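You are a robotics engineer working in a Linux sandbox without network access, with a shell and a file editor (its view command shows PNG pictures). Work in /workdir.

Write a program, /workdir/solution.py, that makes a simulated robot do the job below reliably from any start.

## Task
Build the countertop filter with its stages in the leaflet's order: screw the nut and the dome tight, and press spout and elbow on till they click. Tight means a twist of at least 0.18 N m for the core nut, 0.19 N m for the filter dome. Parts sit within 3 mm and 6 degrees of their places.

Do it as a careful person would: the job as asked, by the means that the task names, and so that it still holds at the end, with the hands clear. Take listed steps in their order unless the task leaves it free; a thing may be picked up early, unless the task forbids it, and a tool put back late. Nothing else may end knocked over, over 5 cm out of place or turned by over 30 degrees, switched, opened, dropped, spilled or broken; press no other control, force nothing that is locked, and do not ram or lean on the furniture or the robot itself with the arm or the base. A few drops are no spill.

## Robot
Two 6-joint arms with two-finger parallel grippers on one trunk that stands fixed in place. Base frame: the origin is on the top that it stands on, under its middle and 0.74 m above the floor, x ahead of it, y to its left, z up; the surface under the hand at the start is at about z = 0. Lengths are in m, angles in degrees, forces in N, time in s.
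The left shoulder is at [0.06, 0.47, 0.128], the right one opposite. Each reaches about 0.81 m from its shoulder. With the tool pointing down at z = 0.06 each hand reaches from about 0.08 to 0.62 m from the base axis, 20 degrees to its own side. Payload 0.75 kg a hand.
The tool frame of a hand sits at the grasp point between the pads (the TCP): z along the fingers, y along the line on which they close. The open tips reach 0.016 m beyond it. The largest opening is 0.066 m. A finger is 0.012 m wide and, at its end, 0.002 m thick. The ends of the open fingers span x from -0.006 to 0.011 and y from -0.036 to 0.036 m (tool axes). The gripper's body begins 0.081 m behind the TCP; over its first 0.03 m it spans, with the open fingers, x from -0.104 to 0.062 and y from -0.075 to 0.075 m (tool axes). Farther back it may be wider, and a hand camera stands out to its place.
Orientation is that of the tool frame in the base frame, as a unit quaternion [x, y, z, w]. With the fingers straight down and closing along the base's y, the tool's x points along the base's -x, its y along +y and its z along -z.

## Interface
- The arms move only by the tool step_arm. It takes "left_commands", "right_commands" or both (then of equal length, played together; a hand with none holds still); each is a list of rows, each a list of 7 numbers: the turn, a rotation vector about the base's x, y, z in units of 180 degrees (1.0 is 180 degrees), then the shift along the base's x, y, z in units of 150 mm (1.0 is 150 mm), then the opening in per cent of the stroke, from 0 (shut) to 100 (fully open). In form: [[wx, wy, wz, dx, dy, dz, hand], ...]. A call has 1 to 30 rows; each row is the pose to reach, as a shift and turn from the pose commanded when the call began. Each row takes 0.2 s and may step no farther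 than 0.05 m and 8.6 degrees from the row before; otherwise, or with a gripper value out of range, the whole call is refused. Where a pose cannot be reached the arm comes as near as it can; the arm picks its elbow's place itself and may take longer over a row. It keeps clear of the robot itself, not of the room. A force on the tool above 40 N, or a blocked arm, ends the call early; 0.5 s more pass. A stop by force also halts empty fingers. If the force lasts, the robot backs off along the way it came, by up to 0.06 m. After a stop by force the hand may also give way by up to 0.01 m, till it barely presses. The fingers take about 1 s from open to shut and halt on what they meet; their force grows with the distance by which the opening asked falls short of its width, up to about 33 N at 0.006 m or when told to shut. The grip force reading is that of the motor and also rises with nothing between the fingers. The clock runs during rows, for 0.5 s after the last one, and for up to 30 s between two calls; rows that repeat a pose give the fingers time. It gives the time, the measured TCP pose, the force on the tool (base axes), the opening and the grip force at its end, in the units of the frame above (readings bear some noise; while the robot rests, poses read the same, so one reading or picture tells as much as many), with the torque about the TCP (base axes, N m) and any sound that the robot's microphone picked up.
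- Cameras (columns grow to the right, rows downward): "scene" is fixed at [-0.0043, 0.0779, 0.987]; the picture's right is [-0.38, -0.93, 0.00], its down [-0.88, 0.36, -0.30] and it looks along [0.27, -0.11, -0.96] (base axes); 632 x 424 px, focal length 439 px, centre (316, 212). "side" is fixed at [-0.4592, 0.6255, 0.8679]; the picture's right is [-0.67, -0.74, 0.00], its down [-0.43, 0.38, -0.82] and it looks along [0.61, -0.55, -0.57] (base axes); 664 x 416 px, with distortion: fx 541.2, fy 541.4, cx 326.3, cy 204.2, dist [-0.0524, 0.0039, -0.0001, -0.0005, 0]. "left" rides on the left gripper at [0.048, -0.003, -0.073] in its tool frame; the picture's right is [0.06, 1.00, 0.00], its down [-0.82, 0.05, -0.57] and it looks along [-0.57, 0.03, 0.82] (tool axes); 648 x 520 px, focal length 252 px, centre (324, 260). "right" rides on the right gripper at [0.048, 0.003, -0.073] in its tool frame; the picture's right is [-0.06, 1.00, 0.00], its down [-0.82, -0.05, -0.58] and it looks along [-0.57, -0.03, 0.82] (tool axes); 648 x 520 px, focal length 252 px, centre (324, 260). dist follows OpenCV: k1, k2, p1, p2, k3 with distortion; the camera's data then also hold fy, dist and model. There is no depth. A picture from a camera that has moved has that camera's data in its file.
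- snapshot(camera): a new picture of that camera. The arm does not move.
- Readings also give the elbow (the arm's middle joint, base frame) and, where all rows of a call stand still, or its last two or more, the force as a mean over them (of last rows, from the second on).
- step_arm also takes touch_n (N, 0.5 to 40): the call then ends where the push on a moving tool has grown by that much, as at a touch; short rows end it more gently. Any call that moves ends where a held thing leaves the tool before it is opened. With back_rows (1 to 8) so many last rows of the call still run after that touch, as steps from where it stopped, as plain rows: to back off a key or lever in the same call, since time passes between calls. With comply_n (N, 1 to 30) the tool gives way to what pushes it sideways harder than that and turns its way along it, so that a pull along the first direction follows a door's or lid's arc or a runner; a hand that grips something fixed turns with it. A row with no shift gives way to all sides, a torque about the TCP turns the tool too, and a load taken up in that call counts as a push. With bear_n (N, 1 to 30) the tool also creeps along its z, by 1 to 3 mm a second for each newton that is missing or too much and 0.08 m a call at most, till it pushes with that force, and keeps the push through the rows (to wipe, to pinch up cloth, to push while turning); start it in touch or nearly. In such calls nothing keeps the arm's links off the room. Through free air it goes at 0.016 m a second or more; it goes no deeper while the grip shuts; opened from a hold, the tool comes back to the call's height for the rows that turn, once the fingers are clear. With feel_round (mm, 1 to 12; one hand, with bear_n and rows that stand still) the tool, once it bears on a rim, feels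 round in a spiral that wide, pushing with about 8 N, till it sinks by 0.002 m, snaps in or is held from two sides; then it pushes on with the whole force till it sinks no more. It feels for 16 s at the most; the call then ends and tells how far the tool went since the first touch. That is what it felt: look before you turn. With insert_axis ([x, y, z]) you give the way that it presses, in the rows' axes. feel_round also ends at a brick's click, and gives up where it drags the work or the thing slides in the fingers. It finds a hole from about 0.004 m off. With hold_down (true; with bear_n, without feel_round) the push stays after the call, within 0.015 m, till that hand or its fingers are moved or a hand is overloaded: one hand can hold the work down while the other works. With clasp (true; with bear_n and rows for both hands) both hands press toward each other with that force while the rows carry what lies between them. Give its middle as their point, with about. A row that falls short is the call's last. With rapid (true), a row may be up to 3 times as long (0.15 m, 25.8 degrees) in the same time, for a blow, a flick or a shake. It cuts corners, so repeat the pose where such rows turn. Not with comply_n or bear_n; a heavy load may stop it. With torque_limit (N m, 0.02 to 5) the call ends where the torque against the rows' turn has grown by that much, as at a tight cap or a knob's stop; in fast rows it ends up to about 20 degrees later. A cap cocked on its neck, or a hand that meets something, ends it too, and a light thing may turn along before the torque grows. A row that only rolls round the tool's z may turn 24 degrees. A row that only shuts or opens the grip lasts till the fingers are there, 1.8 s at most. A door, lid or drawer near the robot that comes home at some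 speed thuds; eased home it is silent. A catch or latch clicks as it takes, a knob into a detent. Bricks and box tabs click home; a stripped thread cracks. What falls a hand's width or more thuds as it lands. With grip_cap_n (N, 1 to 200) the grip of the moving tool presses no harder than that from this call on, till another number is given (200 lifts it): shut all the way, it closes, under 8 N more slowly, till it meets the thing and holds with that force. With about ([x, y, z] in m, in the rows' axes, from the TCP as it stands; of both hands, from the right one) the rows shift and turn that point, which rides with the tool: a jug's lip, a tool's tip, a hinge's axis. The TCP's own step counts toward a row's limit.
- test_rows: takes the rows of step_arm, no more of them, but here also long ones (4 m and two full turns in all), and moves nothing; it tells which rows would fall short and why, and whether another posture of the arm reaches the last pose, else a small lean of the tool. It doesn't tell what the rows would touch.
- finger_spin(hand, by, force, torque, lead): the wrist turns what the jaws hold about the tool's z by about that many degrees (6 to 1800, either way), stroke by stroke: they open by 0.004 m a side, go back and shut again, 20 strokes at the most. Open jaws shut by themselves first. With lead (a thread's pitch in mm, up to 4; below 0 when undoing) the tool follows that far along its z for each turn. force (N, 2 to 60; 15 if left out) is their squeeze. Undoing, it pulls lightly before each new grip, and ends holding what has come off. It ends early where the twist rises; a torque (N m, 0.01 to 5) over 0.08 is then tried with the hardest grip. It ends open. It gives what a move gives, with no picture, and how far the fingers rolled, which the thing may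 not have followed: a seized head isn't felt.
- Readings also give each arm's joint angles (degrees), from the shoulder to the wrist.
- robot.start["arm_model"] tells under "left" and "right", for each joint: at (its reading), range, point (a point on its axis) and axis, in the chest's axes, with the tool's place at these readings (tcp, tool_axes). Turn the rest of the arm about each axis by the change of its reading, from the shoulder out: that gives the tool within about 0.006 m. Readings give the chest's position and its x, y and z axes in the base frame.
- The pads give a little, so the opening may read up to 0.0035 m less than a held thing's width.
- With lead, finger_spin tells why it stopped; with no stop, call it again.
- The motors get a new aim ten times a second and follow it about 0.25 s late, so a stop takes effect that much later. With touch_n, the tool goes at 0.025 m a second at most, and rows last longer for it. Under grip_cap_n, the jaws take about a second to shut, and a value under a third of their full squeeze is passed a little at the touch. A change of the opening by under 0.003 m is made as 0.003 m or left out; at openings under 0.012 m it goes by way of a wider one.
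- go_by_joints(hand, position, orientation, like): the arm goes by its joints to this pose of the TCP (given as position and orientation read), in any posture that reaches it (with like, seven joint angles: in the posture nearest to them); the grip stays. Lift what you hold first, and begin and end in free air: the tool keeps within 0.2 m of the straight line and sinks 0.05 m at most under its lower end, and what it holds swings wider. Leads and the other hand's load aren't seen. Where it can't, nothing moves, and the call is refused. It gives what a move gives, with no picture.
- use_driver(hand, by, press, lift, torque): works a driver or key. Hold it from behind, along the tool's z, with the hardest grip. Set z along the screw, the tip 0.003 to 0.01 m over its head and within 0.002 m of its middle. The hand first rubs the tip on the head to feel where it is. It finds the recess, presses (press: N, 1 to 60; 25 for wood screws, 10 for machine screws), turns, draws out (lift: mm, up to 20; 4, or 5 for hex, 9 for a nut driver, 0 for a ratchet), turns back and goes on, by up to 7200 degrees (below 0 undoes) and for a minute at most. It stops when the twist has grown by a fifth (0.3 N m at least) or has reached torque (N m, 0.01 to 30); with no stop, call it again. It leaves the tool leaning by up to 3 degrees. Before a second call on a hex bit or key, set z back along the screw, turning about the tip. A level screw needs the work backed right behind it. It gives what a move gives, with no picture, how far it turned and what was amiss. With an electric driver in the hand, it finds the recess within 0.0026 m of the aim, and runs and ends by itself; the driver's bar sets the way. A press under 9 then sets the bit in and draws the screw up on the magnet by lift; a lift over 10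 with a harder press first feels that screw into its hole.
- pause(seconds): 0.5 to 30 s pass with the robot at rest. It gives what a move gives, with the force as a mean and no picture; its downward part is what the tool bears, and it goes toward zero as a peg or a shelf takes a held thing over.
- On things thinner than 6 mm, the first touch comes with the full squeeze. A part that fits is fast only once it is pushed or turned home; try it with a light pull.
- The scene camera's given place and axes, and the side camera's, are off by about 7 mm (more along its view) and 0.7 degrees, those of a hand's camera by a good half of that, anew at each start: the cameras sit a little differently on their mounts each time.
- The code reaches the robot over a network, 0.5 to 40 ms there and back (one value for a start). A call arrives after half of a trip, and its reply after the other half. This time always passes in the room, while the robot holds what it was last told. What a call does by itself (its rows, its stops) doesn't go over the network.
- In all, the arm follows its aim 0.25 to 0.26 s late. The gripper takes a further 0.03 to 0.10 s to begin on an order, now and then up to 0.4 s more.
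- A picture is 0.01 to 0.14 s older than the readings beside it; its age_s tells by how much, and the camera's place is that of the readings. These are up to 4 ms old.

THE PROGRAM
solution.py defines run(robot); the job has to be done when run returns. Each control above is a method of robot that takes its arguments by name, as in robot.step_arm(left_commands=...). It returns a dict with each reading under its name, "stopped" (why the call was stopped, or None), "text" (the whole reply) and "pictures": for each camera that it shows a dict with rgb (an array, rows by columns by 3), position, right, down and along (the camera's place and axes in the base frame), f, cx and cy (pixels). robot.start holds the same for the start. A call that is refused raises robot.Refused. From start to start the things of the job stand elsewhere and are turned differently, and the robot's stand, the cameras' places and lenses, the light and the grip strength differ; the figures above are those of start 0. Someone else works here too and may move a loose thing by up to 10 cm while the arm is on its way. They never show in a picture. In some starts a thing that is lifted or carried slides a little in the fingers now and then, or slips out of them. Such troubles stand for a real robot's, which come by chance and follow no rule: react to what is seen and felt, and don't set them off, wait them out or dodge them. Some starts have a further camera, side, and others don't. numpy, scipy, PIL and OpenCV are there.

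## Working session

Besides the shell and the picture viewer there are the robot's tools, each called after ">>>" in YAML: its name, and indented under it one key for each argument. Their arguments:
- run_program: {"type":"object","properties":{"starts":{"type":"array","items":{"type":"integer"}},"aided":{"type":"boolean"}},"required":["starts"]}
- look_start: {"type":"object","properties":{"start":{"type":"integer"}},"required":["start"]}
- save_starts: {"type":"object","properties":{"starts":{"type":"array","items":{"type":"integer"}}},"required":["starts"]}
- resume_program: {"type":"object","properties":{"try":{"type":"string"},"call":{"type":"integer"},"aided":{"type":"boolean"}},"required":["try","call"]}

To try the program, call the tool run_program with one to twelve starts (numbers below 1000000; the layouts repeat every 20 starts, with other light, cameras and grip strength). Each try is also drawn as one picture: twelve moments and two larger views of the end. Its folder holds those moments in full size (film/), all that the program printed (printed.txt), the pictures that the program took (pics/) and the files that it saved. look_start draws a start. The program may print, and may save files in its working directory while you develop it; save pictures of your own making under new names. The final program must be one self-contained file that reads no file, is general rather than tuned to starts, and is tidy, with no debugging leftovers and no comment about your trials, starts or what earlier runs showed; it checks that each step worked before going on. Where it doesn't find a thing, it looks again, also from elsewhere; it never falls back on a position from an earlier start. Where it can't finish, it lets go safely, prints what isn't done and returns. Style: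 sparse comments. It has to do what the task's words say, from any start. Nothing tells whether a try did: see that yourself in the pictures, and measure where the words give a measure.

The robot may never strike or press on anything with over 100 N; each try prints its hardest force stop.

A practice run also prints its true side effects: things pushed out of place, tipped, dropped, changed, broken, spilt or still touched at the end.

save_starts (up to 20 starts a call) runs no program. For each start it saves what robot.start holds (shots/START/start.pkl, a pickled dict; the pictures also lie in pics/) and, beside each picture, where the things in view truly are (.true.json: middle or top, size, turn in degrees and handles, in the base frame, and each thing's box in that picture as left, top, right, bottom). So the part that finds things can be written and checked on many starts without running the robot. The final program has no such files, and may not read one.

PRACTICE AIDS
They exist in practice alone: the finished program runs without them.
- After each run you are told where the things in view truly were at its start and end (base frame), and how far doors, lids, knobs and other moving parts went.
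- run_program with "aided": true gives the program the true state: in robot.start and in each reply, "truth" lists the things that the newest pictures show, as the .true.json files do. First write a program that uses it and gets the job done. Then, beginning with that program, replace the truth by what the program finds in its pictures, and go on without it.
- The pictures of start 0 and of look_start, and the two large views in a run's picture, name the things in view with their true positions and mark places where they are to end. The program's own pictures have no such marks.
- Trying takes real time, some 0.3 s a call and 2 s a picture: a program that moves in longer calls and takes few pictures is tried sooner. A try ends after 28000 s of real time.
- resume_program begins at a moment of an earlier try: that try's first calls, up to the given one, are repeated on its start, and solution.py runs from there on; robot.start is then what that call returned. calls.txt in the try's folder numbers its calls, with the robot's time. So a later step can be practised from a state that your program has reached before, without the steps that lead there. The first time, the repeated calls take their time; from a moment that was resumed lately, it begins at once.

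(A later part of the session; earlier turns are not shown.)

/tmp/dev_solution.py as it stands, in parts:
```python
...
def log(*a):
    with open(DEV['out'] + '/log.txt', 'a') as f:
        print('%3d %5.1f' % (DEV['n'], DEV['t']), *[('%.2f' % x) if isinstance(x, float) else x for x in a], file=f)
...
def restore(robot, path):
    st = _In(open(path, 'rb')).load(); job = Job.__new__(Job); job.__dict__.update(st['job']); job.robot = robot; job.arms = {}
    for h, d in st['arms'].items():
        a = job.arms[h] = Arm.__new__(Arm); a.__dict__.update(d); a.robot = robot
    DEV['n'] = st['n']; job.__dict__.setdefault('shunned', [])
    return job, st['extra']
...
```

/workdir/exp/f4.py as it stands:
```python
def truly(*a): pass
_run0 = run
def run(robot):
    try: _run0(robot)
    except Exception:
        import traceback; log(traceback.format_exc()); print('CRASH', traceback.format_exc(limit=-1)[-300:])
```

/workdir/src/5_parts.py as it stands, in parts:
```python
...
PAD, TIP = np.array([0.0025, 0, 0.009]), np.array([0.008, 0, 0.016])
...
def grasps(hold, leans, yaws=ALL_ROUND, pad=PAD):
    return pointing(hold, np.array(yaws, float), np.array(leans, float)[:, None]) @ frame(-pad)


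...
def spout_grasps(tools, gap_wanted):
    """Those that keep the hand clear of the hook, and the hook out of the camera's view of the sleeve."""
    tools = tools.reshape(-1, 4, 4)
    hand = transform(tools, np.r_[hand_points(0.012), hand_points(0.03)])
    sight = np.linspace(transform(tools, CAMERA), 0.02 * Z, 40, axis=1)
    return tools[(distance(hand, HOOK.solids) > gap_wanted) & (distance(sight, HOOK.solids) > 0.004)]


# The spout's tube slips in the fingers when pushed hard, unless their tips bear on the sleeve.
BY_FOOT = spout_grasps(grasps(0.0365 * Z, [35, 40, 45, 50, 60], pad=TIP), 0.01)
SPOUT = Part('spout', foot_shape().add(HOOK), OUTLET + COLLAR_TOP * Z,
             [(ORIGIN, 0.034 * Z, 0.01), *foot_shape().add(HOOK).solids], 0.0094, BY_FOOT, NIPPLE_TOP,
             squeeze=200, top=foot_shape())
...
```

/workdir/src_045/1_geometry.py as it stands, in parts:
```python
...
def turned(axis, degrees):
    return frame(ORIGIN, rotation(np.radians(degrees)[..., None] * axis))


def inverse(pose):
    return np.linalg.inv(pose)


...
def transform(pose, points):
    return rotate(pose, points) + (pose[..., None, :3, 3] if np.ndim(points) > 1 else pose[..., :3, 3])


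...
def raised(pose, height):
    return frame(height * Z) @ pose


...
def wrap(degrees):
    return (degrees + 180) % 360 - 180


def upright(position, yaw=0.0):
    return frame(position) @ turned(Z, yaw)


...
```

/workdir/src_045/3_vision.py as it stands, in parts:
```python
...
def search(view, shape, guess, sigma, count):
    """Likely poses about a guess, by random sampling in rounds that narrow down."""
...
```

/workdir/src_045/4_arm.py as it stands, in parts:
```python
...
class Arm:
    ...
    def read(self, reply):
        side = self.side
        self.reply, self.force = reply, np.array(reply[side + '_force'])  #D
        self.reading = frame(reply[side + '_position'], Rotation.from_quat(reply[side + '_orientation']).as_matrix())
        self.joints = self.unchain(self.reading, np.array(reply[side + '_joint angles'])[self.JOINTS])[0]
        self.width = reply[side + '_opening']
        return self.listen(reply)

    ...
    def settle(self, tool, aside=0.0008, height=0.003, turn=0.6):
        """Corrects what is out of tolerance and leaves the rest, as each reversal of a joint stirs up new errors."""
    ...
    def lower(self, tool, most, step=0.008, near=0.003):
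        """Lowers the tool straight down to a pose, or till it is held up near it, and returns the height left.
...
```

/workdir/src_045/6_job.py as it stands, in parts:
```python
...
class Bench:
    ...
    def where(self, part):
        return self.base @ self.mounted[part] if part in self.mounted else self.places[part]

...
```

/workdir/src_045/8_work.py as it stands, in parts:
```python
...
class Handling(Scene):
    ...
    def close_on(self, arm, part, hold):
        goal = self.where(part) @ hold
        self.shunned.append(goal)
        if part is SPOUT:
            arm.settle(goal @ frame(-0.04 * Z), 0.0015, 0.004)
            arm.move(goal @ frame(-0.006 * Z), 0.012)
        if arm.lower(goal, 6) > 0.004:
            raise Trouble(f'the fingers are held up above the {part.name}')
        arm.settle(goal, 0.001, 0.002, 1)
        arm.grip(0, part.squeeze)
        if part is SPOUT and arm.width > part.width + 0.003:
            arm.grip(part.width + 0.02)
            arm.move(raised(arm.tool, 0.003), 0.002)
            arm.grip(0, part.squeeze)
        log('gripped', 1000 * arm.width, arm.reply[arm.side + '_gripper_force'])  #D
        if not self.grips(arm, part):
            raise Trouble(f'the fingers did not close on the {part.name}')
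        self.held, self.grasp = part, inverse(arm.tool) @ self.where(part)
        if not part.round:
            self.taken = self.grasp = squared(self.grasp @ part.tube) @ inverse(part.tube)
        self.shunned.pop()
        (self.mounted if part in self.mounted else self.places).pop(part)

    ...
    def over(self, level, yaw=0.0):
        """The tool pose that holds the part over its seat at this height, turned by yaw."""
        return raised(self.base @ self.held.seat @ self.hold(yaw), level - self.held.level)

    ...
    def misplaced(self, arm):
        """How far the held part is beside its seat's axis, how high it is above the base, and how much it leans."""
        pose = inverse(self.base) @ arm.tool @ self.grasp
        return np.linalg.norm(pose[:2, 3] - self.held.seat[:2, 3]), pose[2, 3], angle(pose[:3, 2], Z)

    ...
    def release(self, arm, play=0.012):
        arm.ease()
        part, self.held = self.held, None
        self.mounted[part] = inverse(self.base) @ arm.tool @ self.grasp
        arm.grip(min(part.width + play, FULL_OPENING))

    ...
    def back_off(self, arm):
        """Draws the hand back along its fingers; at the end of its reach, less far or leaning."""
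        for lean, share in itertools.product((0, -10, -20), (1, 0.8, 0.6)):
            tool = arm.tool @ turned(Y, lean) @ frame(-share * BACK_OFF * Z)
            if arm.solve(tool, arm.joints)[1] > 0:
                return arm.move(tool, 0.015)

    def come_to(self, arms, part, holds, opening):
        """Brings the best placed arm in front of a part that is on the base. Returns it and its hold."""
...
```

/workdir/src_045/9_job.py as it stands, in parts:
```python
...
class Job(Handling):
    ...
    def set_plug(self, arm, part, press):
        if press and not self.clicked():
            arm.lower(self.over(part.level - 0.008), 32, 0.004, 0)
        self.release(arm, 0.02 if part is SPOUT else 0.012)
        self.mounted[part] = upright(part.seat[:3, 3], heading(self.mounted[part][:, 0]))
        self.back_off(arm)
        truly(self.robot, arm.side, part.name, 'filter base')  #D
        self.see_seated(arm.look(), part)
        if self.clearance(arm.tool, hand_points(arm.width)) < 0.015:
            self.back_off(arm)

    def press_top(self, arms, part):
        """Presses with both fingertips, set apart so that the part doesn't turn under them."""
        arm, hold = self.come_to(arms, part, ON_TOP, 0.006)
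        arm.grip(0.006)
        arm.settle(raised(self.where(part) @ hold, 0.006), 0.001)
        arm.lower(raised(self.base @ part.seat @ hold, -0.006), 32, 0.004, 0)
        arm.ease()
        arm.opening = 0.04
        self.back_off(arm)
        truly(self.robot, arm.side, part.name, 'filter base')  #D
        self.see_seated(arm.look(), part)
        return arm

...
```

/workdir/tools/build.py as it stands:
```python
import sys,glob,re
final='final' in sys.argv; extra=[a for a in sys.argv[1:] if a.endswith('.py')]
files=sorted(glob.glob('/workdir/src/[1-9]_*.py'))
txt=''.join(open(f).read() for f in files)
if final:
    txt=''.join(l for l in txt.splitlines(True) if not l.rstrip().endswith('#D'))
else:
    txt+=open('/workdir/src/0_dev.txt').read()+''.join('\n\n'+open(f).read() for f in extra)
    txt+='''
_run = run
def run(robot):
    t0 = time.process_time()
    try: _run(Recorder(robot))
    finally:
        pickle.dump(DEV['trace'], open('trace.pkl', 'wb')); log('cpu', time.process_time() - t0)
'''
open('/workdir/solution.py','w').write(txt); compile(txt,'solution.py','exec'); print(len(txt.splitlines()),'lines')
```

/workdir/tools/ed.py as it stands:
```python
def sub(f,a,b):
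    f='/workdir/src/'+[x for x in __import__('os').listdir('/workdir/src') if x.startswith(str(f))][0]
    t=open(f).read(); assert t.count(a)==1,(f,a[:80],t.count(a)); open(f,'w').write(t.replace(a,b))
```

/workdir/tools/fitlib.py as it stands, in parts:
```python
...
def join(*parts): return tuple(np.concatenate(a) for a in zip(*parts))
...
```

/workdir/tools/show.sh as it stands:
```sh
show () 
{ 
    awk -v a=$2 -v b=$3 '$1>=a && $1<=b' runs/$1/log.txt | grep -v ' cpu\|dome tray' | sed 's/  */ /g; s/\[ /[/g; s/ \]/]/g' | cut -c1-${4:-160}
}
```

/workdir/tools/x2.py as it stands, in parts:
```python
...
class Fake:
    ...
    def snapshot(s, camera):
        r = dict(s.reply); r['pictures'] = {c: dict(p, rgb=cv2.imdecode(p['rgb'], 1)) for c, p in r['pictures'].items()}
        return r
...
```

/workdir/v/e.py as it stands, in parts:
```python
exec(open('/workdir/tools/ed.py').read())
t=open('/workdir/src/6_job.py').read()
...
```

```bash
cd /workdir && cat > exp/y1.py <<'EOF'
def true_yaw(robot):
    T = robot.snapshot(camera='right')['truth']; T = T.get('things', T) if isinstance(T, dict) else T
    s = next((t for t in T if t['name'] == 'spout'), None); b = next((t for t in T if t['name'] == 'filter base'), None)
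    return np.nan if s is None or b is None else float(wrap(s['yaw'] - b['yaw']))
def run(robot):
    job, _ = restore(robot, '/workdir/runs/046_start241/ck_604_spout_loose.pkl'); arm = job.arms['right']
    try:
        y0 = true_yaw(robot)
        for rep in range(6):
            for h in (0.0345, 0.0365, 0.0385, 0.0405):
                job.mounted[SPOUT] = upright(SPOUT.seat[:3, 3] + 0.002 * Z, y0) @ turned(X, 4.7)
                holds = grasps(h * Z, [35], [180], pad=TIP)
                _, hold = job.come_to([arm], SPOUT, holds, 0.029)
                z = job.mounted[SPOUT][2, 3] - SPOUT.level; pose = job.where(SPOUT); seen = {}
                grip = arm.grip
                def spy(*a, **k):
                    if 'tip' not in seen: seen.update(tip=transform(inverse(pose) @ arm.tool, TIP), y=true_yaw(robot))
                    grip(*a, **k)
                arm.grip = spy; job.close_on(arm, SPOUT, hold); del arm.grip
                y2 = true_yaw(robot)
                arm.settle(job.over(job.misplaced(arm)[1]), 0.001, 0.002); y3 = true_yaw(robot)
                job.release(arm, 0.02); job.mounted[SPOUT] = SPOUT.seat; job.back_off(arm); y4 = true_yaw(robot)
                log('RESULT h %.1f z %.1f' % (1000 * h, 1000 * z), 1000 * seen['tip'], 'before', y0, 'beside', seen['y'], 'closed', y2, 'corrected', y3, 'released', y4)
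                y0 = y4
    except Exception:
        import traceback; log(traceback.format_exc())
EOF
python3 tools/build.py exp/y1.py; sed -n 600,608p runs/046_start241/calls.txt | cut -c1-100
```

```text
1950 lines
600 934.8 s snapshot
601 946.3 s step_arm
602 946.4 s snapshot
603 956.9 s step_arm
604 956.9 s snapshot
605 967.0 s step_arm
606 967.1 s snapshot
607 969.3 s step_arm
608 970.2 s step_arm
```

>>> resume_program:
  try: "046_start241"
  call: 604
  aided: true

```text
start 241: the program ran to its end; ended at 1371 s after 447 calls; force stops 0; side effects: none; picture: runs/047_start241/film.png
truly, at the start (base frame, m): filter base middle [0.337, -0.115, 0.082], turned -154.0 degrees; core seal middle [0.285, 0.145, 0.014], turned 90.0 degrees; sediment stage middle [0.335, 0.08, 0.014], turned 90.0 degrees; alloy stage middle [0.245, 0.21, 0.014], turned 90.0 degrees; carbon stage middle [0.405, 0.145, 0.014], turned 90.0 degrees; mineral stage middle [0.245, 0.08, 0.014], turned 90.0 degrees; stone stage middle [0.335, 0.21, 0.014], turned 90.0 degrees; pressure plate middle [0.23, -0.3, 0.016], turned 95.0 degrees; core nut middle [0.236, -0.365, 0.011], turned -85.0 degrees; filter dome middle [0.385, -0.3, 0.086], turned -85.0 degrees; spout middle [0.368, -0.413, 0.075], turned -84.0 degrees; inlet elbow middle [0.277, -0.427, 0.021], turned -85.0 degrees; stage tray middle [0.33, 0.145, 0.007], turned -90.0 degrees; dome tray middle [0.32, -0.357, 0.016], turned -85.0 degrees; countertop filter leaflet middle [0.587, -0.102, 0.133], turned -91.0 degrees; red tea towel middle [0.336, 0.375, 0.022], its own corners [[0.376, 0.357, 0.001], [0.431, 0.288, 0.044], [0.276, 0.351, 0.001], [0.336, 0.492, 0.001]], 21% lying open
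truly, at the end (base frame, m): filter base middle [0.337, -0.109, 0.082], turned -161.0 degrees; core seal middle [0.337, -0.109, 0.04], turned -166.0 degrees; sediment stage middle [0.337, -0.109, 0.052], turned 176.0 degrees; alloy stage middle [0.337, -0.109, 0.072], turned -178.0 degrees; carbon stage middle [0.337, -0.109, 0.092], turned -46.0 degrees; mineral stage middle [0.337, -0.109, 0.112], turned -156.0 degrees; stone stage middle [0.337, -0.109, 0.132], turned -177.0 degrees; pressure plate middle [0.337, -0.109, 0.146], turned 89.0 degrees; core nut middle [0.337, -0.109, 0.157], turned -139.0 degrees; filter dome middle [0.337, -0.109, 0.106], turned -9.0 degrees; spout middle [0.26, -0.082, 0.102], turned -161.0 degrees; inlet elbow middle [0.277, -0.427, 0.021], turned -84.0 degrees; dome tray middle [0.321, -0.356, 0.016], turned -84.0 degrees; stage tray middle [0.33, 0.144, 0.007], turned -90.0 degrees; red tea towel middle [0.336, 0.375, 0.022], its own corners [[0.376, 0.357, 0.001], [0.431, 0.288, 0.044], [0.276, 0.351, 0.001], [0.336, 0.492, 0.001]], 21% lying open; countertop filter leaflet middle [0.587, -0.102, 0.133], turned -91.0 degrees
```

```bash
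cd /workdir; grep "RESULT\|snap\|Trace\|Trouble" runs/047_start241/log.txt | sed 's/  */ /g'
```

```text
624 977.0 RESULT h 34.5 z 2.3 [ 0.63 -0.86 33.33] before 5.00 beside 5.00 closed 9.00 corrected 4.00 released 6.00
640 991.2 RESULT h 36.5 z 2.4 [-0.33 -0.19 37.05] before 6.00 beside 6.00 closed 5.00 corrected 0.00 released 1.00
660 1009.1 RESULT h 38.5 z -1.7 [-0.11 -0.1 38.78] before 1.00 beside 1.00 closed -5.00 corrected -7.00 released 2.00
674 1021.8 RESULT h 40.5 z 2.4 [-0.07 -0.89 40.84] before 2.00 beside 2.00 closed 2.00 corrected 0.00 released 1.00
699 1044.8 RESULT h 34.5 z 0.0 [-1. -0.25 36.5 ] before 1.00 beside 1.00 closed -6.00 corrected -7.00 released -1.00
714 1057.8 RESULT h 36.5 z 2.4 [-0.19 0.17 36. ] before -1.00 beside -1.00 closed -2.00 corrected -1.00 released 3.00
737 1081.0 RESULT h 38.5 z 2.4 [-0.13 -3.15 39.43] before 3.00 beside 3.00 closed 3.00 corrected 0.00 released 1.00
753 1095.4 RESULT h 40.5 z 2.4 [-0.94 -0.31 40.51] before 1.00 beside 1.00 closed 1.00 corrected 0.00 released 2.00
772 1114.3 RESULT h 34.5 z 0.0 [-0.77 0.47 35.82] before 2.00 beside 2.00 closed -4.00 corrected -6.00 released -5.00
789 1129.7 RESULT h 36.5 z 2.1 [-0.71 -0.43 34.74] before -5.00 beside -5.00 closed -9.00 corrected -4.00 released 3.00
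804 1143.4 RESULT h 38.5 z 2.4 [ 0.33 0.3 36.5 ] before 3.00 beside 3.00 closed 2.00 corrected -1.00 released -1.00
820 1157.8 RESULT h 40.5 z 2.3 [ 0.38 0.53 39.05] before -1.00 beside -1.00 closed -1.00 corrected 0.00 released -1.00
847 1183.2 RESULT h 34.5 z 2.5 [ 0.38 0.35 32.71] before -1.00 beside -1.00 closed 5.00 corrected 6.00 released 7.00
868 1203.0 RESULT h 36.5 z 1.9 [ 0.87 0.02 35.5 ] before 7.00 beside 7.00 closed 9.00 corrected 2.00 released -2.00
885 1218.5 RESULT h 38.5 z 2.4 [ 0.96 -0.07 37.28] before -2.00 beside -2.00 closed -2.00 corrected 1.00 released 3.00
900 1234.2 RESULT h 40.5 z 1.8 [ 0.19 0.55 39.82] before 3.00 beside 3.00 closed 2.00 corrected -1.00 released 0.00
920 1252.3 RESULT h 34.5 z 2.4 [-0.27 0.04 36.71] before 0.00 beside 0.00 closed 0.00 corrected 0.00 released 2.00
937 1268.0 RESULT h 36.5 z 2.4 [-0.17 0.72 37. ] before 2.00 beside 2.00 closed 2.00 corrected 0.00 released 1.00
954 1283.6 RESULT h 38.5 z 0.1 [-0.3 0.18 39.06] before 1.00 beside 1.00 closed 1.00 corrected 0.00 released 0.00
972 1299.6 RESULT h 40.5 z 0.1 [ 0.63 0.01 41.24] before 0.00 beside 0.00 closed -1.00 corrected 0.00 released -2.00
989 1315.3 RESULT h 34.5 z 2.4 [-0.8 0.36 33.01] before -2.00 beside -2.00 closed -4.00 corrected -2.00 released -2.00
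1009 1333.1 RESULT h 36.5 z 2.5 [ 1.02 0.07 33.42] before -2.00 beside -2.00 closed -1.00 corrected 1.00 released 6.00
1030 1351.8 RESULT h 38.5 z 2.2 [ 0.7 -1.04 41.9 ] before 6.00 beside 6.00 closed 6.00 corrected 0.00 released 1.00
1051 1371.0 RESULT h 40.5 z 0.2 [-0.38 -0.03 39.92] before 1.00 beside 1.00 closed 1.00 corrected 0.00 released 0.00
```

```bash
cd /workdir && cat > tools/x7.py <<'EOF'
import glob, re, numpy as np
for f in sorted(glob.glob('/workdir/runs/03[3-8]_*/log.txt') + glob.glob('/workdir/runs/04[56]*/log.txt')):
    L = [re.sub(r'\s+', ' ', l).replace('[ ', '[').replace(' ]', ']').strip() for l in open(f)]
    on, out, g = False, [], False
    for i, l in enumerate(L):
        if '===== spout loose' in l: on = True; g = False
        if '===== inlet elbow' in l: break
        if not on: continue
        if 'gripped' in l: g = True; out.append('|')
        if 'seated' in l: g = False
        if g and ' lower ' in l: m = re.search(r'lower (\S+) push (\S+)', l); out.append('%.1f/%.0f' % (float(m[1]), float(m[2])))
        if 'snap' in l: out.append('S')
    if out: print(f.split('/')[-2].replace('start', ''), ' '.join(out)[:200])
EOF
python3 tools/x7.py; grep -l "spout" runs/02[0-9]_*/log.txt | wc -l
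```

```text
033_1 | 10.5/1 9.1/2 8.7/6 8.4/12 S 7.3/16
033_10 | 9.3/-0 9.3/2 9.3/3 9.1/8 9.0/12 S 8.1/17
033_12 | 9.8/-0 9.8/3 9.5/8 S 8.2/12
033_13 | 10.6/0 10.0/2 10.0/2 9.5/6 9.1/10 S 7.7/14
033_16 | 9.7/0 9.4/2 9.3/2 9.0/6 8.8/11 8.0/15 S 6.7/17
033_17 | 11.8/-1 10.0/1 9.2/2 9.1/5 9.0/10 8.9/14 8.5/19 S 7.4/23
033_19 | 9.4/0 8.9/3 8.9/8 8.8/13 S 8.0/18
033_2 | 9.0/-1 9.1/4 9.0/9 S 8.1/13
033_3 | 9.1/0 8.8/2 8.7/3 8.5/7 S 7.1/11
033_6 | 10.2/1 9.7/3 9.5/8 9.2/13 S 8.2/18
033_7 | 9.6/0 9.1/3 8.9/8 8.7/14 S 7.7/18
033_8 | 9.6/-0 9.5/3 9.3/8 9.2/14 9.1/19 S 8.4/24
034_21 | 12.1/2 9.7/1 9.1/3 8.8/8 S 8.2/13
034_22 | 9.6/-0 9.5/4 9.4/9 S 8.5/13
034_23 | 9.2/-0 9.0/3 8.9/8 8.8/12 S 8.5/18
034_29 | | 4.1/-0 3.8/2 3.6/3 3.2/8 S 2.5/12
034_31 | 9.3/-0 9.2/2 9.1/2 9.0/5 8.2/9 S 6.8/11
034_35 | 9.9/0 9.7/3 8.8/8 S 8.1/10
034_37 | 9.4/-0 9.4/3 8.9/7 8.8/12 S 6.6/16
034_39 | 11.3/1 9.7/2 9.6/4 9.6/9 S 8.4/13
035_23 | 9.2/2 9.1/3 8.9/8 8.8/13 8.8/18 S 6.3/21
035_24 | 10.1/-0 9.9/2 9.8/2 S 8.0/5
035_26 | 9.6/-1 9.3/3 9.1/8 8.9/14 S 7.9/18
035_28 | | 10.1/0 9.8/3 9.7/9 9.2/14 S 8.3/19
035_29 | 9.4/0 9.4/3 9.1/8 8.9/12 9.0/17 S 8.2/22
035_32 | 8.5/-0 8.4/3 8.4/8 8.2/13 S 6.8/17
035_35 | 9.9/-0 9.8/3 9.5/8 9.3/12 S 8.5/17
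035_39 | 11.1/1 9.7/2 9.6/5 9.5/10 9.5/15 S 8.4/20
037_40 | 6.8/-0 6.6/3 6.5/8 6.3/13 6.0/18 S 5.1/22
037_41 | 11.9/2 10.0/2 9.8/3 9.6/9 S 8.7/13
037_42 | 10.3/0 9.6/3 9.5/8 9.5/14 9.4/19 S 8.4/23
037_43 | 8.9/-0 8.7/3 8.6/8 8.5/13 S 7.1/17
037_44 | 9.5/-0 8.6/2 8.6/2 8.6/5 8.3/9 S 7.2/13
037_45 | 10.3/-0 10.2/2 10.1/2 9.3/6 8.9/8 S 7.5/12
037_46 | 10.3/0 10.0/3 S 8.6/7
037_47 | 11.3/1 9.0/1 8.6/3 8.4/8 S 6.7/12
037_48 | | 10.0/1 9.8/3 9.6/8 9.5/13 S 8.3/17
037_49 | 11.3/1 9.4/1 9.2/2 9.2/8 9.2/12 9.0/17 S 6.6/21
037_51 | 9.6/-0 9.5/3 9.4/8 9.3/12 S 7.5/16
038_56 | 9.8/-0 9.2/2 9.0/2 8.8/7 8.8/12 8.4/16 S 7.3/20
038_60 | 8.9/-0 8.7/2 8.2/2 8.1/5 8.1/10 7.8/14 7.5/19 S 5.7/23
038_63 | 9.3/-0 9.2/3 9.2/8 8.8/12 S 7.8/17
038_70 | 9.8/-1 9.5/2 9.5/3 9.5/8 S 8.2/12
045_202 | 9.5/-0 9.4/4 9.3/9 9.1/14 9.2/19 S 7.9/24
045_208 | 10.0/-0 9.8/3 9.6/8 S 8.4/12
045_217 | 9.4/-0 9.3/2 9.2/3 9.2/8 S 7.2/12
045_218 | 9.5/0 9.3/3 9.0/8 S 8.0/13
045_227 | 12.4/1 11.8/4 11.7/9 11.6/14 11.4/19 11.3/24 11.0/29 | 11.7/2 8.8/1 8.2/3 8.0/8 7.8/13 S 5.4/16
045_231 | 9.9/0 9.8/3 9.8/8 9.8/13 S 8.7/17
045_235 | 12.1/0 10.2/2 10.0/5 9.8/10 9.7/15 S 8.5/20
045_236 | 9.5/0 9.1/2 8.8/2 8.6/6 8.3/11 S 6.4/15
045_240 | 9.8/-0 9.3/2 9.2/4 9.0/9 S 7.6/13
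045_244 | 10.1/0 9.6/2 9.6/2 9.4/7 S 8.3/11
045_53 | | 9.6/-0 9.4/2 9.3/2 9.3/5 9.1/9 8.8/14 S 7.4/18
046_202 | 10.0/0 9.9/4 9.7/9 9.5/14 S 8.6/19
046_227 | 9.3/-0 8.4/2 8.2/3 8.1/8 7.6/13 S 5.5/17
046_241 | 10.2/2 7.8/1 7.4/3 S 6.5/8
046_45 | 9.6/-0 9.4/2 9.2/5 8.8/10 S 8.4/14
11
```

```bash
cd /workdir && python3 - <<'EOF'
exec(open('/workdir/tools/ed.py').read())
sub(5, """# The spout's tube slips in the fingers when pushed hard, unless their tips bear on the sleeve.
BY_FOOT = spout_grasps(grasps(0.0365 * Z,""", """# Just clear of the sleeve: fingertips that rub on it turn the spout, but it stops them if the tube slips.
BY_FOOT = spout_grasps(grasps(0.0395 * Z,""")
sub(9, "arm.lower(self.over(part.level - 0.008), 32, 0.004, 0)", "arm.lower(self.over(part.level - (0.011 if part is SPOUT else 0.008)), 32, 0.004, 0)")
sub(9, """part.width + 0.02)
                self.close_on(arm, part, hold)
""", """part.width + 0.02)
                if part is SPOUT:  # Loose, it rests at least this high.
                    self.mounted[part][2, 3] = max(self.mounted[part][2, 3], part.level + 0.002)
                self.close_on(arm, part, hold)
""")
EOF
python3 - <<'EOF'
import glob
for d in ('src_045','src'):
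    g={}; exec(''.join(open(f).read() for f in sorted(glob.glob('/workdir/%s/[1-5]_*.py'%d))),g)
    B=g['BY_FOOT']; import collections
    t=collections.defaultdict(list)
    for b in B: t[round(float(g['angle'](b[:3,2],-g['Z'])))].append(round(float(g['facing'](b)%360)))
    print(d,len(B)); [print('  ',k,v) for k,v in t.items()]
EOF
. tools/show.sh; n=$(grep "===== inlet elbow above" runs/046_start227/log.txt | head -1 | awk '{print $1}'); show 046_start227 $n 800 170; cat tools/sim.py | head -70
```

```text
src_045 111
   35 [0, 180, 190, 200, 210, 220, 230, 240, 250, 260, 270, 280, 290, 300, 310, 320, 330, 340, 350]
   40 [0, 10, 170, 180, 190, 200, 210, 220, 230, 240, 250, 260, 270, 280, 290, 300, 310, 320, 330, 340, 350]
   45 [0, 10, 20, 160, 170, 180, 190, 200, 210, 220, 230, 240, 250, 260, 270, 280, 290, 300, 310, 320, 330, 340, 350]
   50 [0, 10, 20, 160, 170, 180, 190, 200, 210, 220, 230, 240, 250, 260, 270, 280, 290, 300, 310, 320, 330, 340, 350]
   60 [0, 10, 20, 30, 150, 160, 170, 180, 190, 200, 210, 220, 230, 240, 250, 260, 270, 280, 290, 300, 310, 320, 330, 340, 350]
src 99
   35 [240, 250, 260, 270, 280, 290, 300]
   40 [0, 10, 170, 180, 190, 200, 210, 220, 230, 240, 250, 260, 270, 280, 290, 300, 310, 320, 330, 340, 350]
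   45 [0, 10, 20, 160, 170, 180, 190, 200, 210, 220, 230, 240, 250, 260, 270, 280, 290, 300, 310, 320, 330, 340, 350]
   50 [0, 10, 20, 160, 170, 180, 190, 200, 210, 220, 230, 240, 250, 260, 270, 280, 290, 300, 310, 320, 330, 340, 350]
   60 [0, 10, 20, 30, 150, 160, 170, 180, 190, 200, 210, 220, 230, 240, 250, 260, 270, 280, 290, 300, 310, 320, 330, 340, 350]
687 1061.8 held q 0.70 n 93 c 0.29 [-0.58 -0.11 -0.11] tilt [0.44 -0.29] yaw -0.3 turned [0.29 0.44 -0.27]
687 1061.8 base q 0.62 n 118 c 0.27 [218.62 -42.43 -1.31] tilt [0.11 -0.2] yaw -110.8 moved [-0.14 0.46 -0.63]
687 1061.8 misplaced [0.07 48.62 0.96]
687 1061.8 ===== inlet elbow above
687 1061.8 lower 17.18 push 0.4 [0.54 -0.38] [0.6 0.75 -0.1] [1.7 2.4 2.5] 17.50
688 1067.0 lower 13.11 push -0.1 [-0.41 -0.47] [0.29 0.04 0.39] [-3.3 -4.9 0.7] 17.50
689 1068.3 lower 10.13 push 0.7 [-1.26 -0.59] [-0.36 -0.18 -0.17] [0.7 1.6 2.1] 17.50
690 1069.7 lower 9.43 push 2.6 [-1.13 -1.9] [-1.11 -0.18 0.56] [6.1 7.4 7.9] 17.50
690 1069.7 missed [1.21 0.76] next [0. 0.]
693 1072.1 held q 0.71 n 93 c 0.30 [0.1 -0.04 -0.14] tilt [7. 0.03] yaw 1.8 turned [0.08 7.01 1.77]
693 1072.1 base q 0.60 n 97 c 0.27 [218.09 -42.15 -1.12] tilt [0.08 0.07] yaw -111.1 moved [-0.62 0.44 0.19]
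693 1072.1 misplaced [2.54 44.52 5.5]
694 1075.8 settle 1 [-0.27 -0.74 -0.92] [0.09 -0.05 0.37]
694 1075.8 lower 16.35 push 0.5 [-0.27 -0.74] [0.09 -0.05 0.37] [8.3 12.8 -1.2] 17.10
695 1077.1 lower 11.17 push -0.7 [0.52 0.82] [-0.04 -0.12 0.15] [2.5 5. 1.5] 17.10
696 1078.4 lower 10.83 push 3.1 [-1.46 -0.71] [-0.4 -0.06 0.02] [-7.7 -10.1 0.3] 17.10
696 1078.4 missed [-0.63 -0.76] next [0. 0.]
699 1080.8 held q 0.64 n 94 c 0.29 [0.23 -0.09 -0.18] tilt [6.59 0.16] yaw 2.0 turned [-0.05 6.6 1.98]
699 1080.8 base q 0.79 n 62 c 0.28 [217.97 -42.22 -1.29] tilt [-0. -0.05] yaw -111.1 moved [-0.19 -0.12 -0.17]
699 1080.8 misplaced [3.38 52.16 1.13]
703 1086.5 settle 4 [0.15 -0.72 -0.37] [0.43 -0.29 -0.18]
703 1086.5 lower 17.20 push 0.1 [0.15 -0.72] [0.43 -0.29 -0.18] [0.6 0.5 2.3] 17.10
704 1087.8 lower 11.78 push -0.2 [1.26 -0.67] [0.1 -0.42 -0.1] [9.2 12.3 -0.8] 17.10
705 1089.1 lower 10.06 push -0.5 [0.91 0.12] [-0.1 0.11 0.03] [5.2 7.8 -1.5] 17.10
706 1090.5 lower 5.09 push -0.5 [0.46 -0.61] [0.05 0.07 -0.03] [-6.7 -10.5 -0.2] 17.10
707 1091.8 lower 1.74 push 0.4 [0.62 -0.23] [0.07 0.22 -0.06] [0.3 0.2 2.4] 17.10
708 1092.7 lower 1.33 push 1.4 [0.45 -0.22] [-0.02 0.15 -0.05] [-0.5 2.8 3.7] 17.10
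709 1092.7 (wide search, near had 0.54)
709 1092.7 held q 0.71 n 94 c 0.29 [-0.24 0.24 -0.92] tilt [0.23 0.25] yaw -7.6 turned [-0.26 0.21 -7.62]
709 1092.7 base q 0.66 n 71 c 0.25 [218.15 -42.13 -1.2] tilt [0.11 -0.12] yaw -111.1 moved [0.18 0.14 0.09]
709 1092.7 misplaced [6.93 30.92 11.05]
713 1099.8 base q 0.71 n 184 c 0.27 [218.33 -42.72 -0.61] tilt [-0.01 0.15] yaw -111.0 moved [0.12 -0.53 0.59]
713 1099.8 seated q 0.88 n 92 c 0.30 [259.24 7.46 31.51] tilt [0.01 3.25] yaw -109.7 off [0.05 -0.56 2.72] [-3.25 0.05 1.25]
713 1099.8 askew 1.22
713 1099.8 ===== inlet elbow loose
713 1099.8 come to inlet elbow left [1.96 0.8]
713 1099.8 travel right [200.1 -460. 287.9] margin 4.0 [22.03 25.] 23
714 1108.6 travel left [262.38 30.95 122.99] margin 15.8 [74.49 40.84] 20
716 1113.8 base q 0.72 n 447 c 0.20 [217.62 -42.02 -0.43] tilt [0.01 0.19] yaw -108.8 moved [-0.71 0.7 0.18]
716 1113.8 seated q 0.79 n 112 c 0.72 [256.47 10.68 31.59] tilt [-0.7 4.65] yaw -108.0 off [-0.04 0.44 2.62] [-4.66 -0.67 0.83]
719 1118.5 settle 2 [0.42 0.74 -1.39] [0.15 0. -0.14]
719 1118.5 lower 15.88 push -0.7 [1.09 -3.91] [4.81 0.68 -0.96] [5.9 -9.3 -1.9] 5.60
720 1119.8 lower 9.38 push -1.6 [0.74 -2.88] [-0.17 -0.19 0.04] [-5. 9.3 0.] 5.60
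721 1121.2 lower 8.24 push 1.8 [-0.43 1.52] [-0.11 0.34 0.09] [-4.4 10.1 0.7] 5.60
722 1122.5 lower 8.04 push 2.4 [-1.09 3.38] [0.66 0.29 -0.12] [1.6 -3.7 6.9] 5.60
723 1123.6 lower 8.53 push 5.3 [-0.37 -0.25] [0.18 -0.02 0.26] [2.1 -7.1 4.] 5.60
724 1124.7 lower 7.36 push 9.5 [-0.57 -0.62] [0.29 -0.04 -0.13] [-1.3 3.8 14.7] 5.60
725 1126.0 lower 7.21 push 11.9 [-0.96 0.92] [0.69 -0.02 -0.29] [2.2 -3.3 18.8] 5.60
726 1127.1 >> step_arm ['heard: snap']
726 1127.1 lower 6.82 push 16.5 [-0.95 1.03] [0.69 -0.03 -0.28] [1.4 -1. 19.] 5.60
729 1130.6 base q 0.76 n 463 c 0.18 [217.73 -42.09 -0.46] tilt [0.01 0.17] yaw -108.8 moved [0.12 -0.07 -0.02]
729 1130.6 seated q 0.79 n 112 c 0.74 [256.97 10.59 29.79] tilt [-0.79 0.87] yaw -104.9 off [0.34 0.42 0.85] [-0.89 -0.76 3.91]
729 1130.6 travel left [200.1 460. 287.9] margin 14.1 [39.08 73.97] 20
# crude dry run: ideal robot with backlash, vision stubbed; only to catch exceptions and bad plans
exec(open('/workdir/tools/dev.py').read())
import traceback
st0=pickle.load(open('/workdir/shots/0/start.pkl','rb'))
PIC={c:dict(p) for c,p in st0['pictures'].items()}
class Sim:
    class Refused(Exception): pass
    def __init__(s,start):
        s.start=start; s.A={h:Arm(Fake(start),h) for h in('left','right')}
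        s.cmd={h:frame(a.reading[:3,3]+0.008*Z,np.diag([-1.,1,-1])) for h,a in s.A.items()}; s.q={h:a.joints for h,a in s.A.items()}; s.qc=dict(s.q); s.w={h:0.066 for h in s.A}; s.t=0; s.text=''
    def reply(s):
        r=dict(t=s.t,stopped='the torque grew' if 'torque' in s.text else None,text=s.text); s.text=''
        for h,a in s.A.items():
            P=a.chain(s.q[h])[0]; j=np.zeros(7); j[a.JOINTS]=s.q[h]
            r.update({h+'_position':P[:3,3],h+'_orientation':Rotation.from_matrix(P[:3,:3]).as_quat(),h+'_joint angles':j,h+'_force':[0,0,0],h+'_ft_torque':[0,0,0],h+'_opening':s.w[h],h+'_gripper_force':0})
        DEV['t']=float(s.t); DEV['n']+=1
        return r
    def step_arm(s,**k):
        for h,a in s.A.items():
            rows=k.get(h+'_commands')
            if rows is None: continue
            assert len(rows)<=30; P0=s.cmd[h]; prev=P0
            for r in np.array(rows):
                P=nudge(P0,np.r_[r[:3]*np.pi,r[3:6]*0.15]); g=gap(prev,P); prev=P
                if np.linalg.norm(g[3:])>0.05 or np.degrees(np.linalg.norm(g[:3]))>(24 if angle(unit(g[:3]),P[:3,2])%180<1 or angle(unit(g[:3]),-P[:3,2])<1 else 8.6): print('REFUSED',g); raise s.Refused('step')
                s.qc[h]=a.unchain(P,s.qc[h])[0]; qs=s.qc[h]+a.SAG*a.give(s.qc[h]); s.q[h]=np.clip(s.q[h],qs-a.SLACK,qs+a.SLACK)
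                assert 0<=r[6]<=100.001
                s.w[h]=r[6]/100*0.066 if r[6]>0 else NOW[0].width-0.001; s.t+=0.2
            s.cmd[h]=P; s.t+=0.6
            if 'torque_limit' in k:
                s.strokes=getattr(s,'strokes',0)+1
                if s.strokes>2: s.text='torque'; JOB[0].mounted[NOW[0]]=NOW[0].seat
                if s.strokes>3: s.strokes=0
            if NOW[0] is ELBOW and not JOB[0].held and abs(rows[-1][6]-100*6/66)<0.1 and len(rows)==1: s.press=1
            elif getattr(s,'press',0) and a.chain(s.q[h])[0][2,3]<0.082: s.text='heard: snap'; s.press=0
            if NOW[0] in (SPOUT,ELBOW) and JOB[0].held and (JOB[0].firm or NOW[0] is SPOUT) and a.chain(s.q[h])[0][2,3]+JOB[0].grasp[2,3]*0 and (JOB[0].arms[h].tool_at(s.q[h])@JOB[0].grasp)[2,3]<0.0295 and np.linalg.norm((JOB[0].arms[h].tool_at(s.q[h])@JOB[0].grasp-JOB[0].base@NOW[0].seat)[:2,3])<0.01: s.text='heard: snap'
        return s.reply()
    def finger_spin(s,**k): s.t+=20; s.text=SPUN; return s.reply()
    def pause(s,**k): return s.reply()
    def snapshot(s,camera):
        p=dict(PIC[camera])
        if camera in s.A:
            a=s.A[camera]; C=a.chain(s.q[camera])[0]@a.given_mount; p.update(position=C[:3,3],right=C[:3,0],down=C[:3,1],along=C[:3,2])
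        return dict(pictures={camera:p},text='',stopped=None)
SPUN='the twist rose to 0.3 N m'
NOW=[SEAL]; JOB=[None]; TR={}
class Fit:
    def __init__(s,views,shape,start,sigma,prior=None,**k):
        s.pose=start; s.quality=.9; s.count=150; s.colour=.8; s.information=np.diag(spread(.1,.3)**-2.)
def search(views,shape,guess,sigma,count=0): return [guess]
def match(views,shape,poses,*a): return np.zeros(len(poses)) if shape is UPPER_SPOUT else -np.linalg.norm(gap(poses,JOB[0].base@SPOUT.seat if SPOUT in JOB[0].mounted else TR[SPOUT]),axis=1)
def scan(view,shape,low,high,height,yaws,step,keep=4):
    for p in PARTS:
        if shape is p.shape or (p is SPOUT and shape is SOCKET): return [TR[p]]
    return [TR["base"]]
def note(*a): pass
def fit_spout(seen,shape,stances): return (JOB[0].where(SPOUT) if SPOUT in JOB[0].mounted else TR[SPOUT]),1
def truly(*a): pass
def checkpoint(job,tag,**k): log('=====',tag)
Arm.find_mount=lambda s: True
_pick=Job.pick
def pick(s,arm,part): NOW[0]=part; JOB[0]=s; return _pick(s,arm,part)
Job.pick=pick
_ct=Job.come_to
def come_to(s,*a): s.again=NOW[0] is SPOUT; return _ct(s,*a)
Job.come_to=come_to
for a in sys.argv[1:]:
    if a.endswith('.py'): exec(open(a).read())
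for s in [int(a) for a in sys.argv[1:] if a.isdigit()] or range(20):
    T=truth(s); os.system('rm -f /workdir/v/log.txt'); DEV['n']=0; NOW[0]=SEAL
```

```bash
cd /workdir && python3 - <<'EOF'
exec(open('/workdir/tools/ed.py').read())
sub(5, "[35, 40, 45, 50, 60], pad=TIP), 0.01)", "[35, 40, 45, 50, 60], pad=TIP), 0.0082)")
EOF
python3 - <<'EOF'
import glob
for d in ('src',):
    g={}; exec(''.join(open(f).read() for f in sorted(glob.glob('/workdir/%s/[1-5]_*.py'%d))),g)
    B=g['BY_FOOT']; import collections
    t=collections.defaultdict(list)
    for b in B: t[round(float(g['angle'](b[:3,2],-g['Z'])))].append(round(float(g['facing'](b)%360)))
    print(d,len(B)); [print('  ',k,v) for k,v in t.items()]
    T=g['grasps'](0.0395*g['Z'],[35,40,45,50,60],range(140,200,10),pad=g['TIP'])
    import numpy as np
    for w in (0.012,0.03): print(np.round(1000*g['distance'](g['transform'](T,g['hand_points'](w)),g['HOOK'].solids),1))
EOF
cat > tools/x8.py <<'EOF'
import glob, re, numpy as np
for f in sorted(glob.glob('/workdir/runs/03[3-8]_*/log.txt') + glob.glob('/workdir/runs/04[56]*/log.txt')):
    L = [re.sub(r'\s+', ' ', l).replace('[ ', '[').replace(' ]', ']').strip() for l in open(f)]
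    on, out, loose = False, [], False
    for i, l in enumerate(L):
        if '===== inlet elbow above' in l: on = True
        if not on: continue
        if 'loose' in l: loose = True
        if 'gripped' in l: out.append('G')
        if 'come to' in l: out.append(l.split()[6][0].upper() + ':')
        if ' seated ' in l:
            m = re.search(r'off \[(.*?)\] \[(.*?)\]', l); o, r = [np.array(x.split(), float) for x in m.groups()]; out.append('yaw%+.1f' % r[2])
        if loose and ' lower ' in l and float(l.split()[-1]) < 7: out.append('%.1f' % np.linalg.norm(np.array(re.search(r'\[(.*?)\]', l)[1].split(), float)))
        if 'snap' in l: out.append('S')
    if out: print(f.split('/')[-2].replace('start', ''), ' '.join(out)[:200])
EOF
python3 tools/x8.py
```

```text
src 113
   35 [0, 10, 170, 180, 190, 200, 210, 220, 230, 240, 250, 260, 270, 280, 290, 300, 310, 320, 330, 340, 350]
   40 [0, 10, 170, 180, 190, 200, 210, 220, 230, 240, 250, 260, 270, 280, 290, 300, 310, 320, 330, 340, 350]
   45 [0, 10, 20, 160, 170, 180, 190, 200, 210, 220, 230, 240, 250, 260, 270, 280, 290, 300, 310, 320, 330, 340, 350]
   50 [0, 10, 20, 160, 170, 180, 190, 200, 210, 220, 230, 240, 250, 260, 270, 280, 290, 300, 310, 320, 330, 340, 350]
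   60 [0, 10, 20, 30, 150, 160, 170, 180, 190, 200, 210, 220, 230, 240, 250, 260, 270, 280, 290, 300, 310, 320, 330, 340, 350]
[[-2.5 -1.3  2.5  9.3  9.3  9.4]
 [-1.7  1.1  8.2 13.7 13.7 13.8]
 [-1.   7.2 14.6 18.9 19.  19.1]
 [ 4.8 12.9 21.1 24.6 24.6 24.8]
 [10.6 18.3 26.4 33.7 35.  35.2]]
[[-2.5 -1.3  2.5  9.3 16.4 16.5]
 [-1.7  1.1  8.2 14.5 19.7 19.7]
 [-1.   7.2 11.2 17.2 23.8 23.9]
 [ 1.8  6.9 13.1 20.6 27.  28.7]
 [ 1.9 10.6 19.7 26.9 34.5 37.9]]
033_1 yaw+0.1 R: yaw+1.3 2.9 0.5 1.0 1.5 1.2 1.5 1.0 S 2.9 yaw+4.9
033_10 S yaw+0.0
033_13 yaw+2.2 R: yaw-0.3 1.7 1.4 1.7 0.7 0.9 1.1 S 0.5 yaw+0.3
033_16 S yaw-0.3
033_17 yaw+19.5 R: yaw+19.6 G yaw-0.3 R: yaw-0.1 0.3 0.6 1.5 1.1 1.0 1.0 S 1.2 yaw-0.5
033_19 yaw-10.7 R: yaw-9.2 G yaw+4.9 L: yaw-0.2 G yaw-3.3 R: yaw-0.6 4.0 1.3 0.9 1.8 1.9 S 1.9 yaw-1.6
033_2 yaw-39.5 L: yaw-38.7 G yaw+5.3 L: yaw+4.9 G S yaw+3.3
033_6 yaw+1.8 L: yaw-0.1 2.5 0.1 0.6 1.3 0.5 0.4 0.6 S 0.3 yaw+0.2
033_7 yaw-2.3 R: yaw+0.0 1.2 1.1 2.1 1.2 1.1 0.3 S 1.1 yaw+2.8
033_8 yaw+2.3 R: yaw-1.0 2.7 2.8 2.6 3.0 2.6 S 2.3 yaw+0.1
034_21 yaw+20.4 L: yaw+17.5 G yaw+1.9 R: yaw+4.0 4.3 1.6 S yaw+4.8
034_22 yaw+0.2 L: yaw-0.6 2.2 2.3 0.7 2.0 1.4 1.0 1.0 S 0.5 yaw+0.1
034_23 yaw-3.9 L: yaw-2.1 L: yaw-2.7 3.9 1.5 0.9 0.6 1.1 S 0.3 yaw-3.9
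034_29 yaw-1.8 yaw-1.7 yaw+16.2 yaw-3.8 yaw-5.6 yaw-1.9
034_31 S yaw-1.3
034_35 yaw+3.5 R: yaw+3.2 G yaw-0.5 R: yaw-0.6 3.2 1.4 S yaw-0.6
034_37 yaw+1.1 R: yaw+0.3 3.1 2.3 0.5 0.4 S 0.5 yaw+0.4
034_39 G yaw+1.1 R: yaw+0.8 1.5 0.6 0.1 0.7 0.6 0.8 S 0.4 yaw+0.3
035_23 yaw-2.3 L: yaw-1.0 3.9 0.8 1.7 3.1 2.3 S 1.7 yaw-2.0
035_24 S yaw-1.1
035_26 yaw+4.0 L: yaw+3.2 G yaw-2.0 L: yaw-2.3 0.4 0.6 0.3 1.5 0.7 0.7 S 0.5 yaw-1.9
035_28 yaw+2.0 R: yaw+2.4 2.5 2.5 1.9 2.3 3.7 1.9 S 1.2 yaw+2.9
035_29 S yaw+0.7
035_32 yaw-4.0 L: yaw-2.6 G yaw-2.9 L: yaw-2.8 4.0 1.8 1.8 3.0 0.8 1.2 S 1.5 yaw-3.9
035_35 yaw+0.1 R: yaw-0.2 1.0 1.2 0.7 0.6 S 1.3 yaw-0.2
035_39 yaw+1.7 R: yaw+2.5 1.8 0.6 1.1 1.4 1.0 1.2 S 0.8 yaw+2.2
037_40 S yaw-0.7
037_41 yaw+0.6 R: yaw+1.5 0.8 1.8 1.5 1.5 1.6 S 2.0 yaw+1.1
037_42 yaw+0.8 L: yaw+0.8 2.6 1.1 2.5 2.2 1.4 1.5 S 1.0 yaw+0.4
037_43 yaw-4.1 L: yaw-1.8 G yaw+6.6 L: yaw+6.6 G yaw-3.0 L: yaw-3.3 S yaw-4.0
037_44 S yaw-0.0
037_45 S yaw+0.2
037_46 yaw+3.4 L: yaw+2.5 G yaw+1.4 L: yaw+1.2 0.4 2.0 1.9 1.4 1.7 1.7 S 1.2 yaw+2.5
037_47 yaw+1.9 L: yaw-0.4 0.7 2.1 1.2 1.2 1.4 1.8 S 1.0 yaw+2.3
037_48 yaw+0.4 R: yaw+0.2 0.2 0.5 1.3 0.3 0.1 S 0.5 yaw+1.1
037_49 S yaw+1.1
037_51 yaw-1.9 R: yaw-2.4 5.0 1.3 1.9 2.6 1.3 0.7 S 1.6 yaw-2.3
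038_56 S yaw+0.4
038_60 S yaw+1.3
038_63 yaw-0.9 L: yaw+0.1 0.9 1.9 2.1 2.0 1.4 S 2.0 yaw+1.0
038_70 S yaw-1.0
045_202 yaw+3.0 L: yaw+1.6 G yaw-2.5 L: yaw-1.6 4.3 0.8 1.4 1.5 0.9 1.1 S 1.3 yaw-2.5
045_208 yaw-1.9 R: yaw-2.2 0.5 2.3 2.3 2.0 1.2 1.3 1.2 S 1.1 yaw-3.1
045_217 yaw-0.8 R: yaw-0.4 1.2 1.0 1.3 0.9 0.9 1.3 S 0.7 yaw-0.3
045_218 S yaw+3.3
045_227 yaw+4.0 R: yaw+2.6 G yaw+0.6 L: yaw+0.8 0.9 1.8 2.1 2.3 2.2 1.3 0.9 S 1.4 yaw+1.3
045_231 yaw-0.2 R: yaw-0.1 2.7 0.7 1.5 2.9 2.6 2.5 2.7 S 2.8 yaw-0.7
045_235 yaw+0.6 R: yaw+0.6 1.1 1.0 S 0.6 yaw-0.3
045_236 S yaw-0.9
045_240 S yaw-0.9
045_244 S yaw-0.3
045_53 S yaw-0.7
046_202 yaw-3.6 L: yaw-2.1 G yaw-5.4 L: yaw-5.5 G yaw+0.8 L: yaw+1.3 5.0 1.2 1.1 2.0 2.0 2.0 S 1.8 yaw+1.3
046_227 yaw+1.2 L: yaw+0.8 4.1 3.0 1.6 3.6 0.4 0.8 1.3 S 1.4 yaw+3.9
046_241 yaw-2.1 R: yaw-0.4 5.4 1.3 2.3 0.7 0.8 2.4 S 1.0 yaw-2.2
046_45 yaw-0.8 R: yaw-0.6 0.7 1.4 1.1 1.0 1.3 S 0.9 yaw+0.6
```

```bash
cd /workdir && python3 - <<'EOF'
exec(open('/workdir/tools/ed.py').read())
sub(5, "pad=TIP), 0.0082)", "pad=TIP), 0.009)")
sub(9, """        arm.settle(raised(self.where(part) @ hold, 0.006), 0.001)
        arm.lower(raised(self.base @ part.seat @ hold, -0.006), 32, 0.004, 0)
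""", """        home = self.base @ part.seat @ hold
        arm.settle(raised(home, 0.009), 0.001)
        arm.lower(raised(home, -0.006), 32, 0.004, 0)
""")
EOF
python3 tools/build.py exp/f4.py; tail -22 tools/sim.py
```

```text
1933 lines
def checkpoint(job,tag,**k): log('=====',tag)
Arm.find_mount=lambda s: True
_pick=Job.pick
def pick(s,arm,part): NOW[0]=part; JOB[0]=s; return _pick(s,arm,part)
Job.pick=pick
_ct=Job.come_to
def come_to(s,*a): s.again=NOW[0] is SPOUT; return _ct(s,*a)
Job.come_to=come_to
for a in sys.argv[1:]:
    if a.endswith('.py'): exec(open(a).read())
for s in [int(a) for a in sys.argv[1:] if a.isdigit()] or range(20):
    T=truth(s); os.system('rm -f /workdir/v/log.txt'); DEV['n']=0; NOW[0]=SEAL
    TR['base']=upright(T['filter base']['centre'][:2]+[0],T['filter base']['yaw'])
    for p in PARTS:
        t=T.get(p.name) or dict(centre=[0.42,0.19,0],yaw=0)
        TR[p]=upright(t['centre'][:2]+[p.rests],t['yaw'])@frame(0.0256*Y if p is SPOUT else 0.009*X if p is ELBOW else ORIGIN)
    t0=time.time(); sim=Sim(pickle.load(open('/workdir/shots/%d/start.pkl'%s,'rb')))
    try: run(sim)
    except Exception: traceback.print_exc(limit=-3)
    L=open('/workdir/v/log.txt').read().split('\n'); os.system('cp /workdir/v/log.txt /workdir/v/sim%d.txt'%s)
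    tight=[l[:4]+l.split('margin')[1].split()[0] for l in L if 'margin -' in l]+['D'+L[k+1][:3]+':'+L[k+1].split()[-1] for k,l in enumerate(L) if 'detour' in l]; plans=[l.split()[-1] for l in L if ' plan ' in l]
    print(s,'calls',DEV['n'],'t %.0f'%sim.t,'cpu %.0f'%(time.time()-t0),'tight',tight,'plans',' '.join(plans[-2:]),[l[10:] for l in L if 'TROUBLE' in l][:3],flush=True)
```

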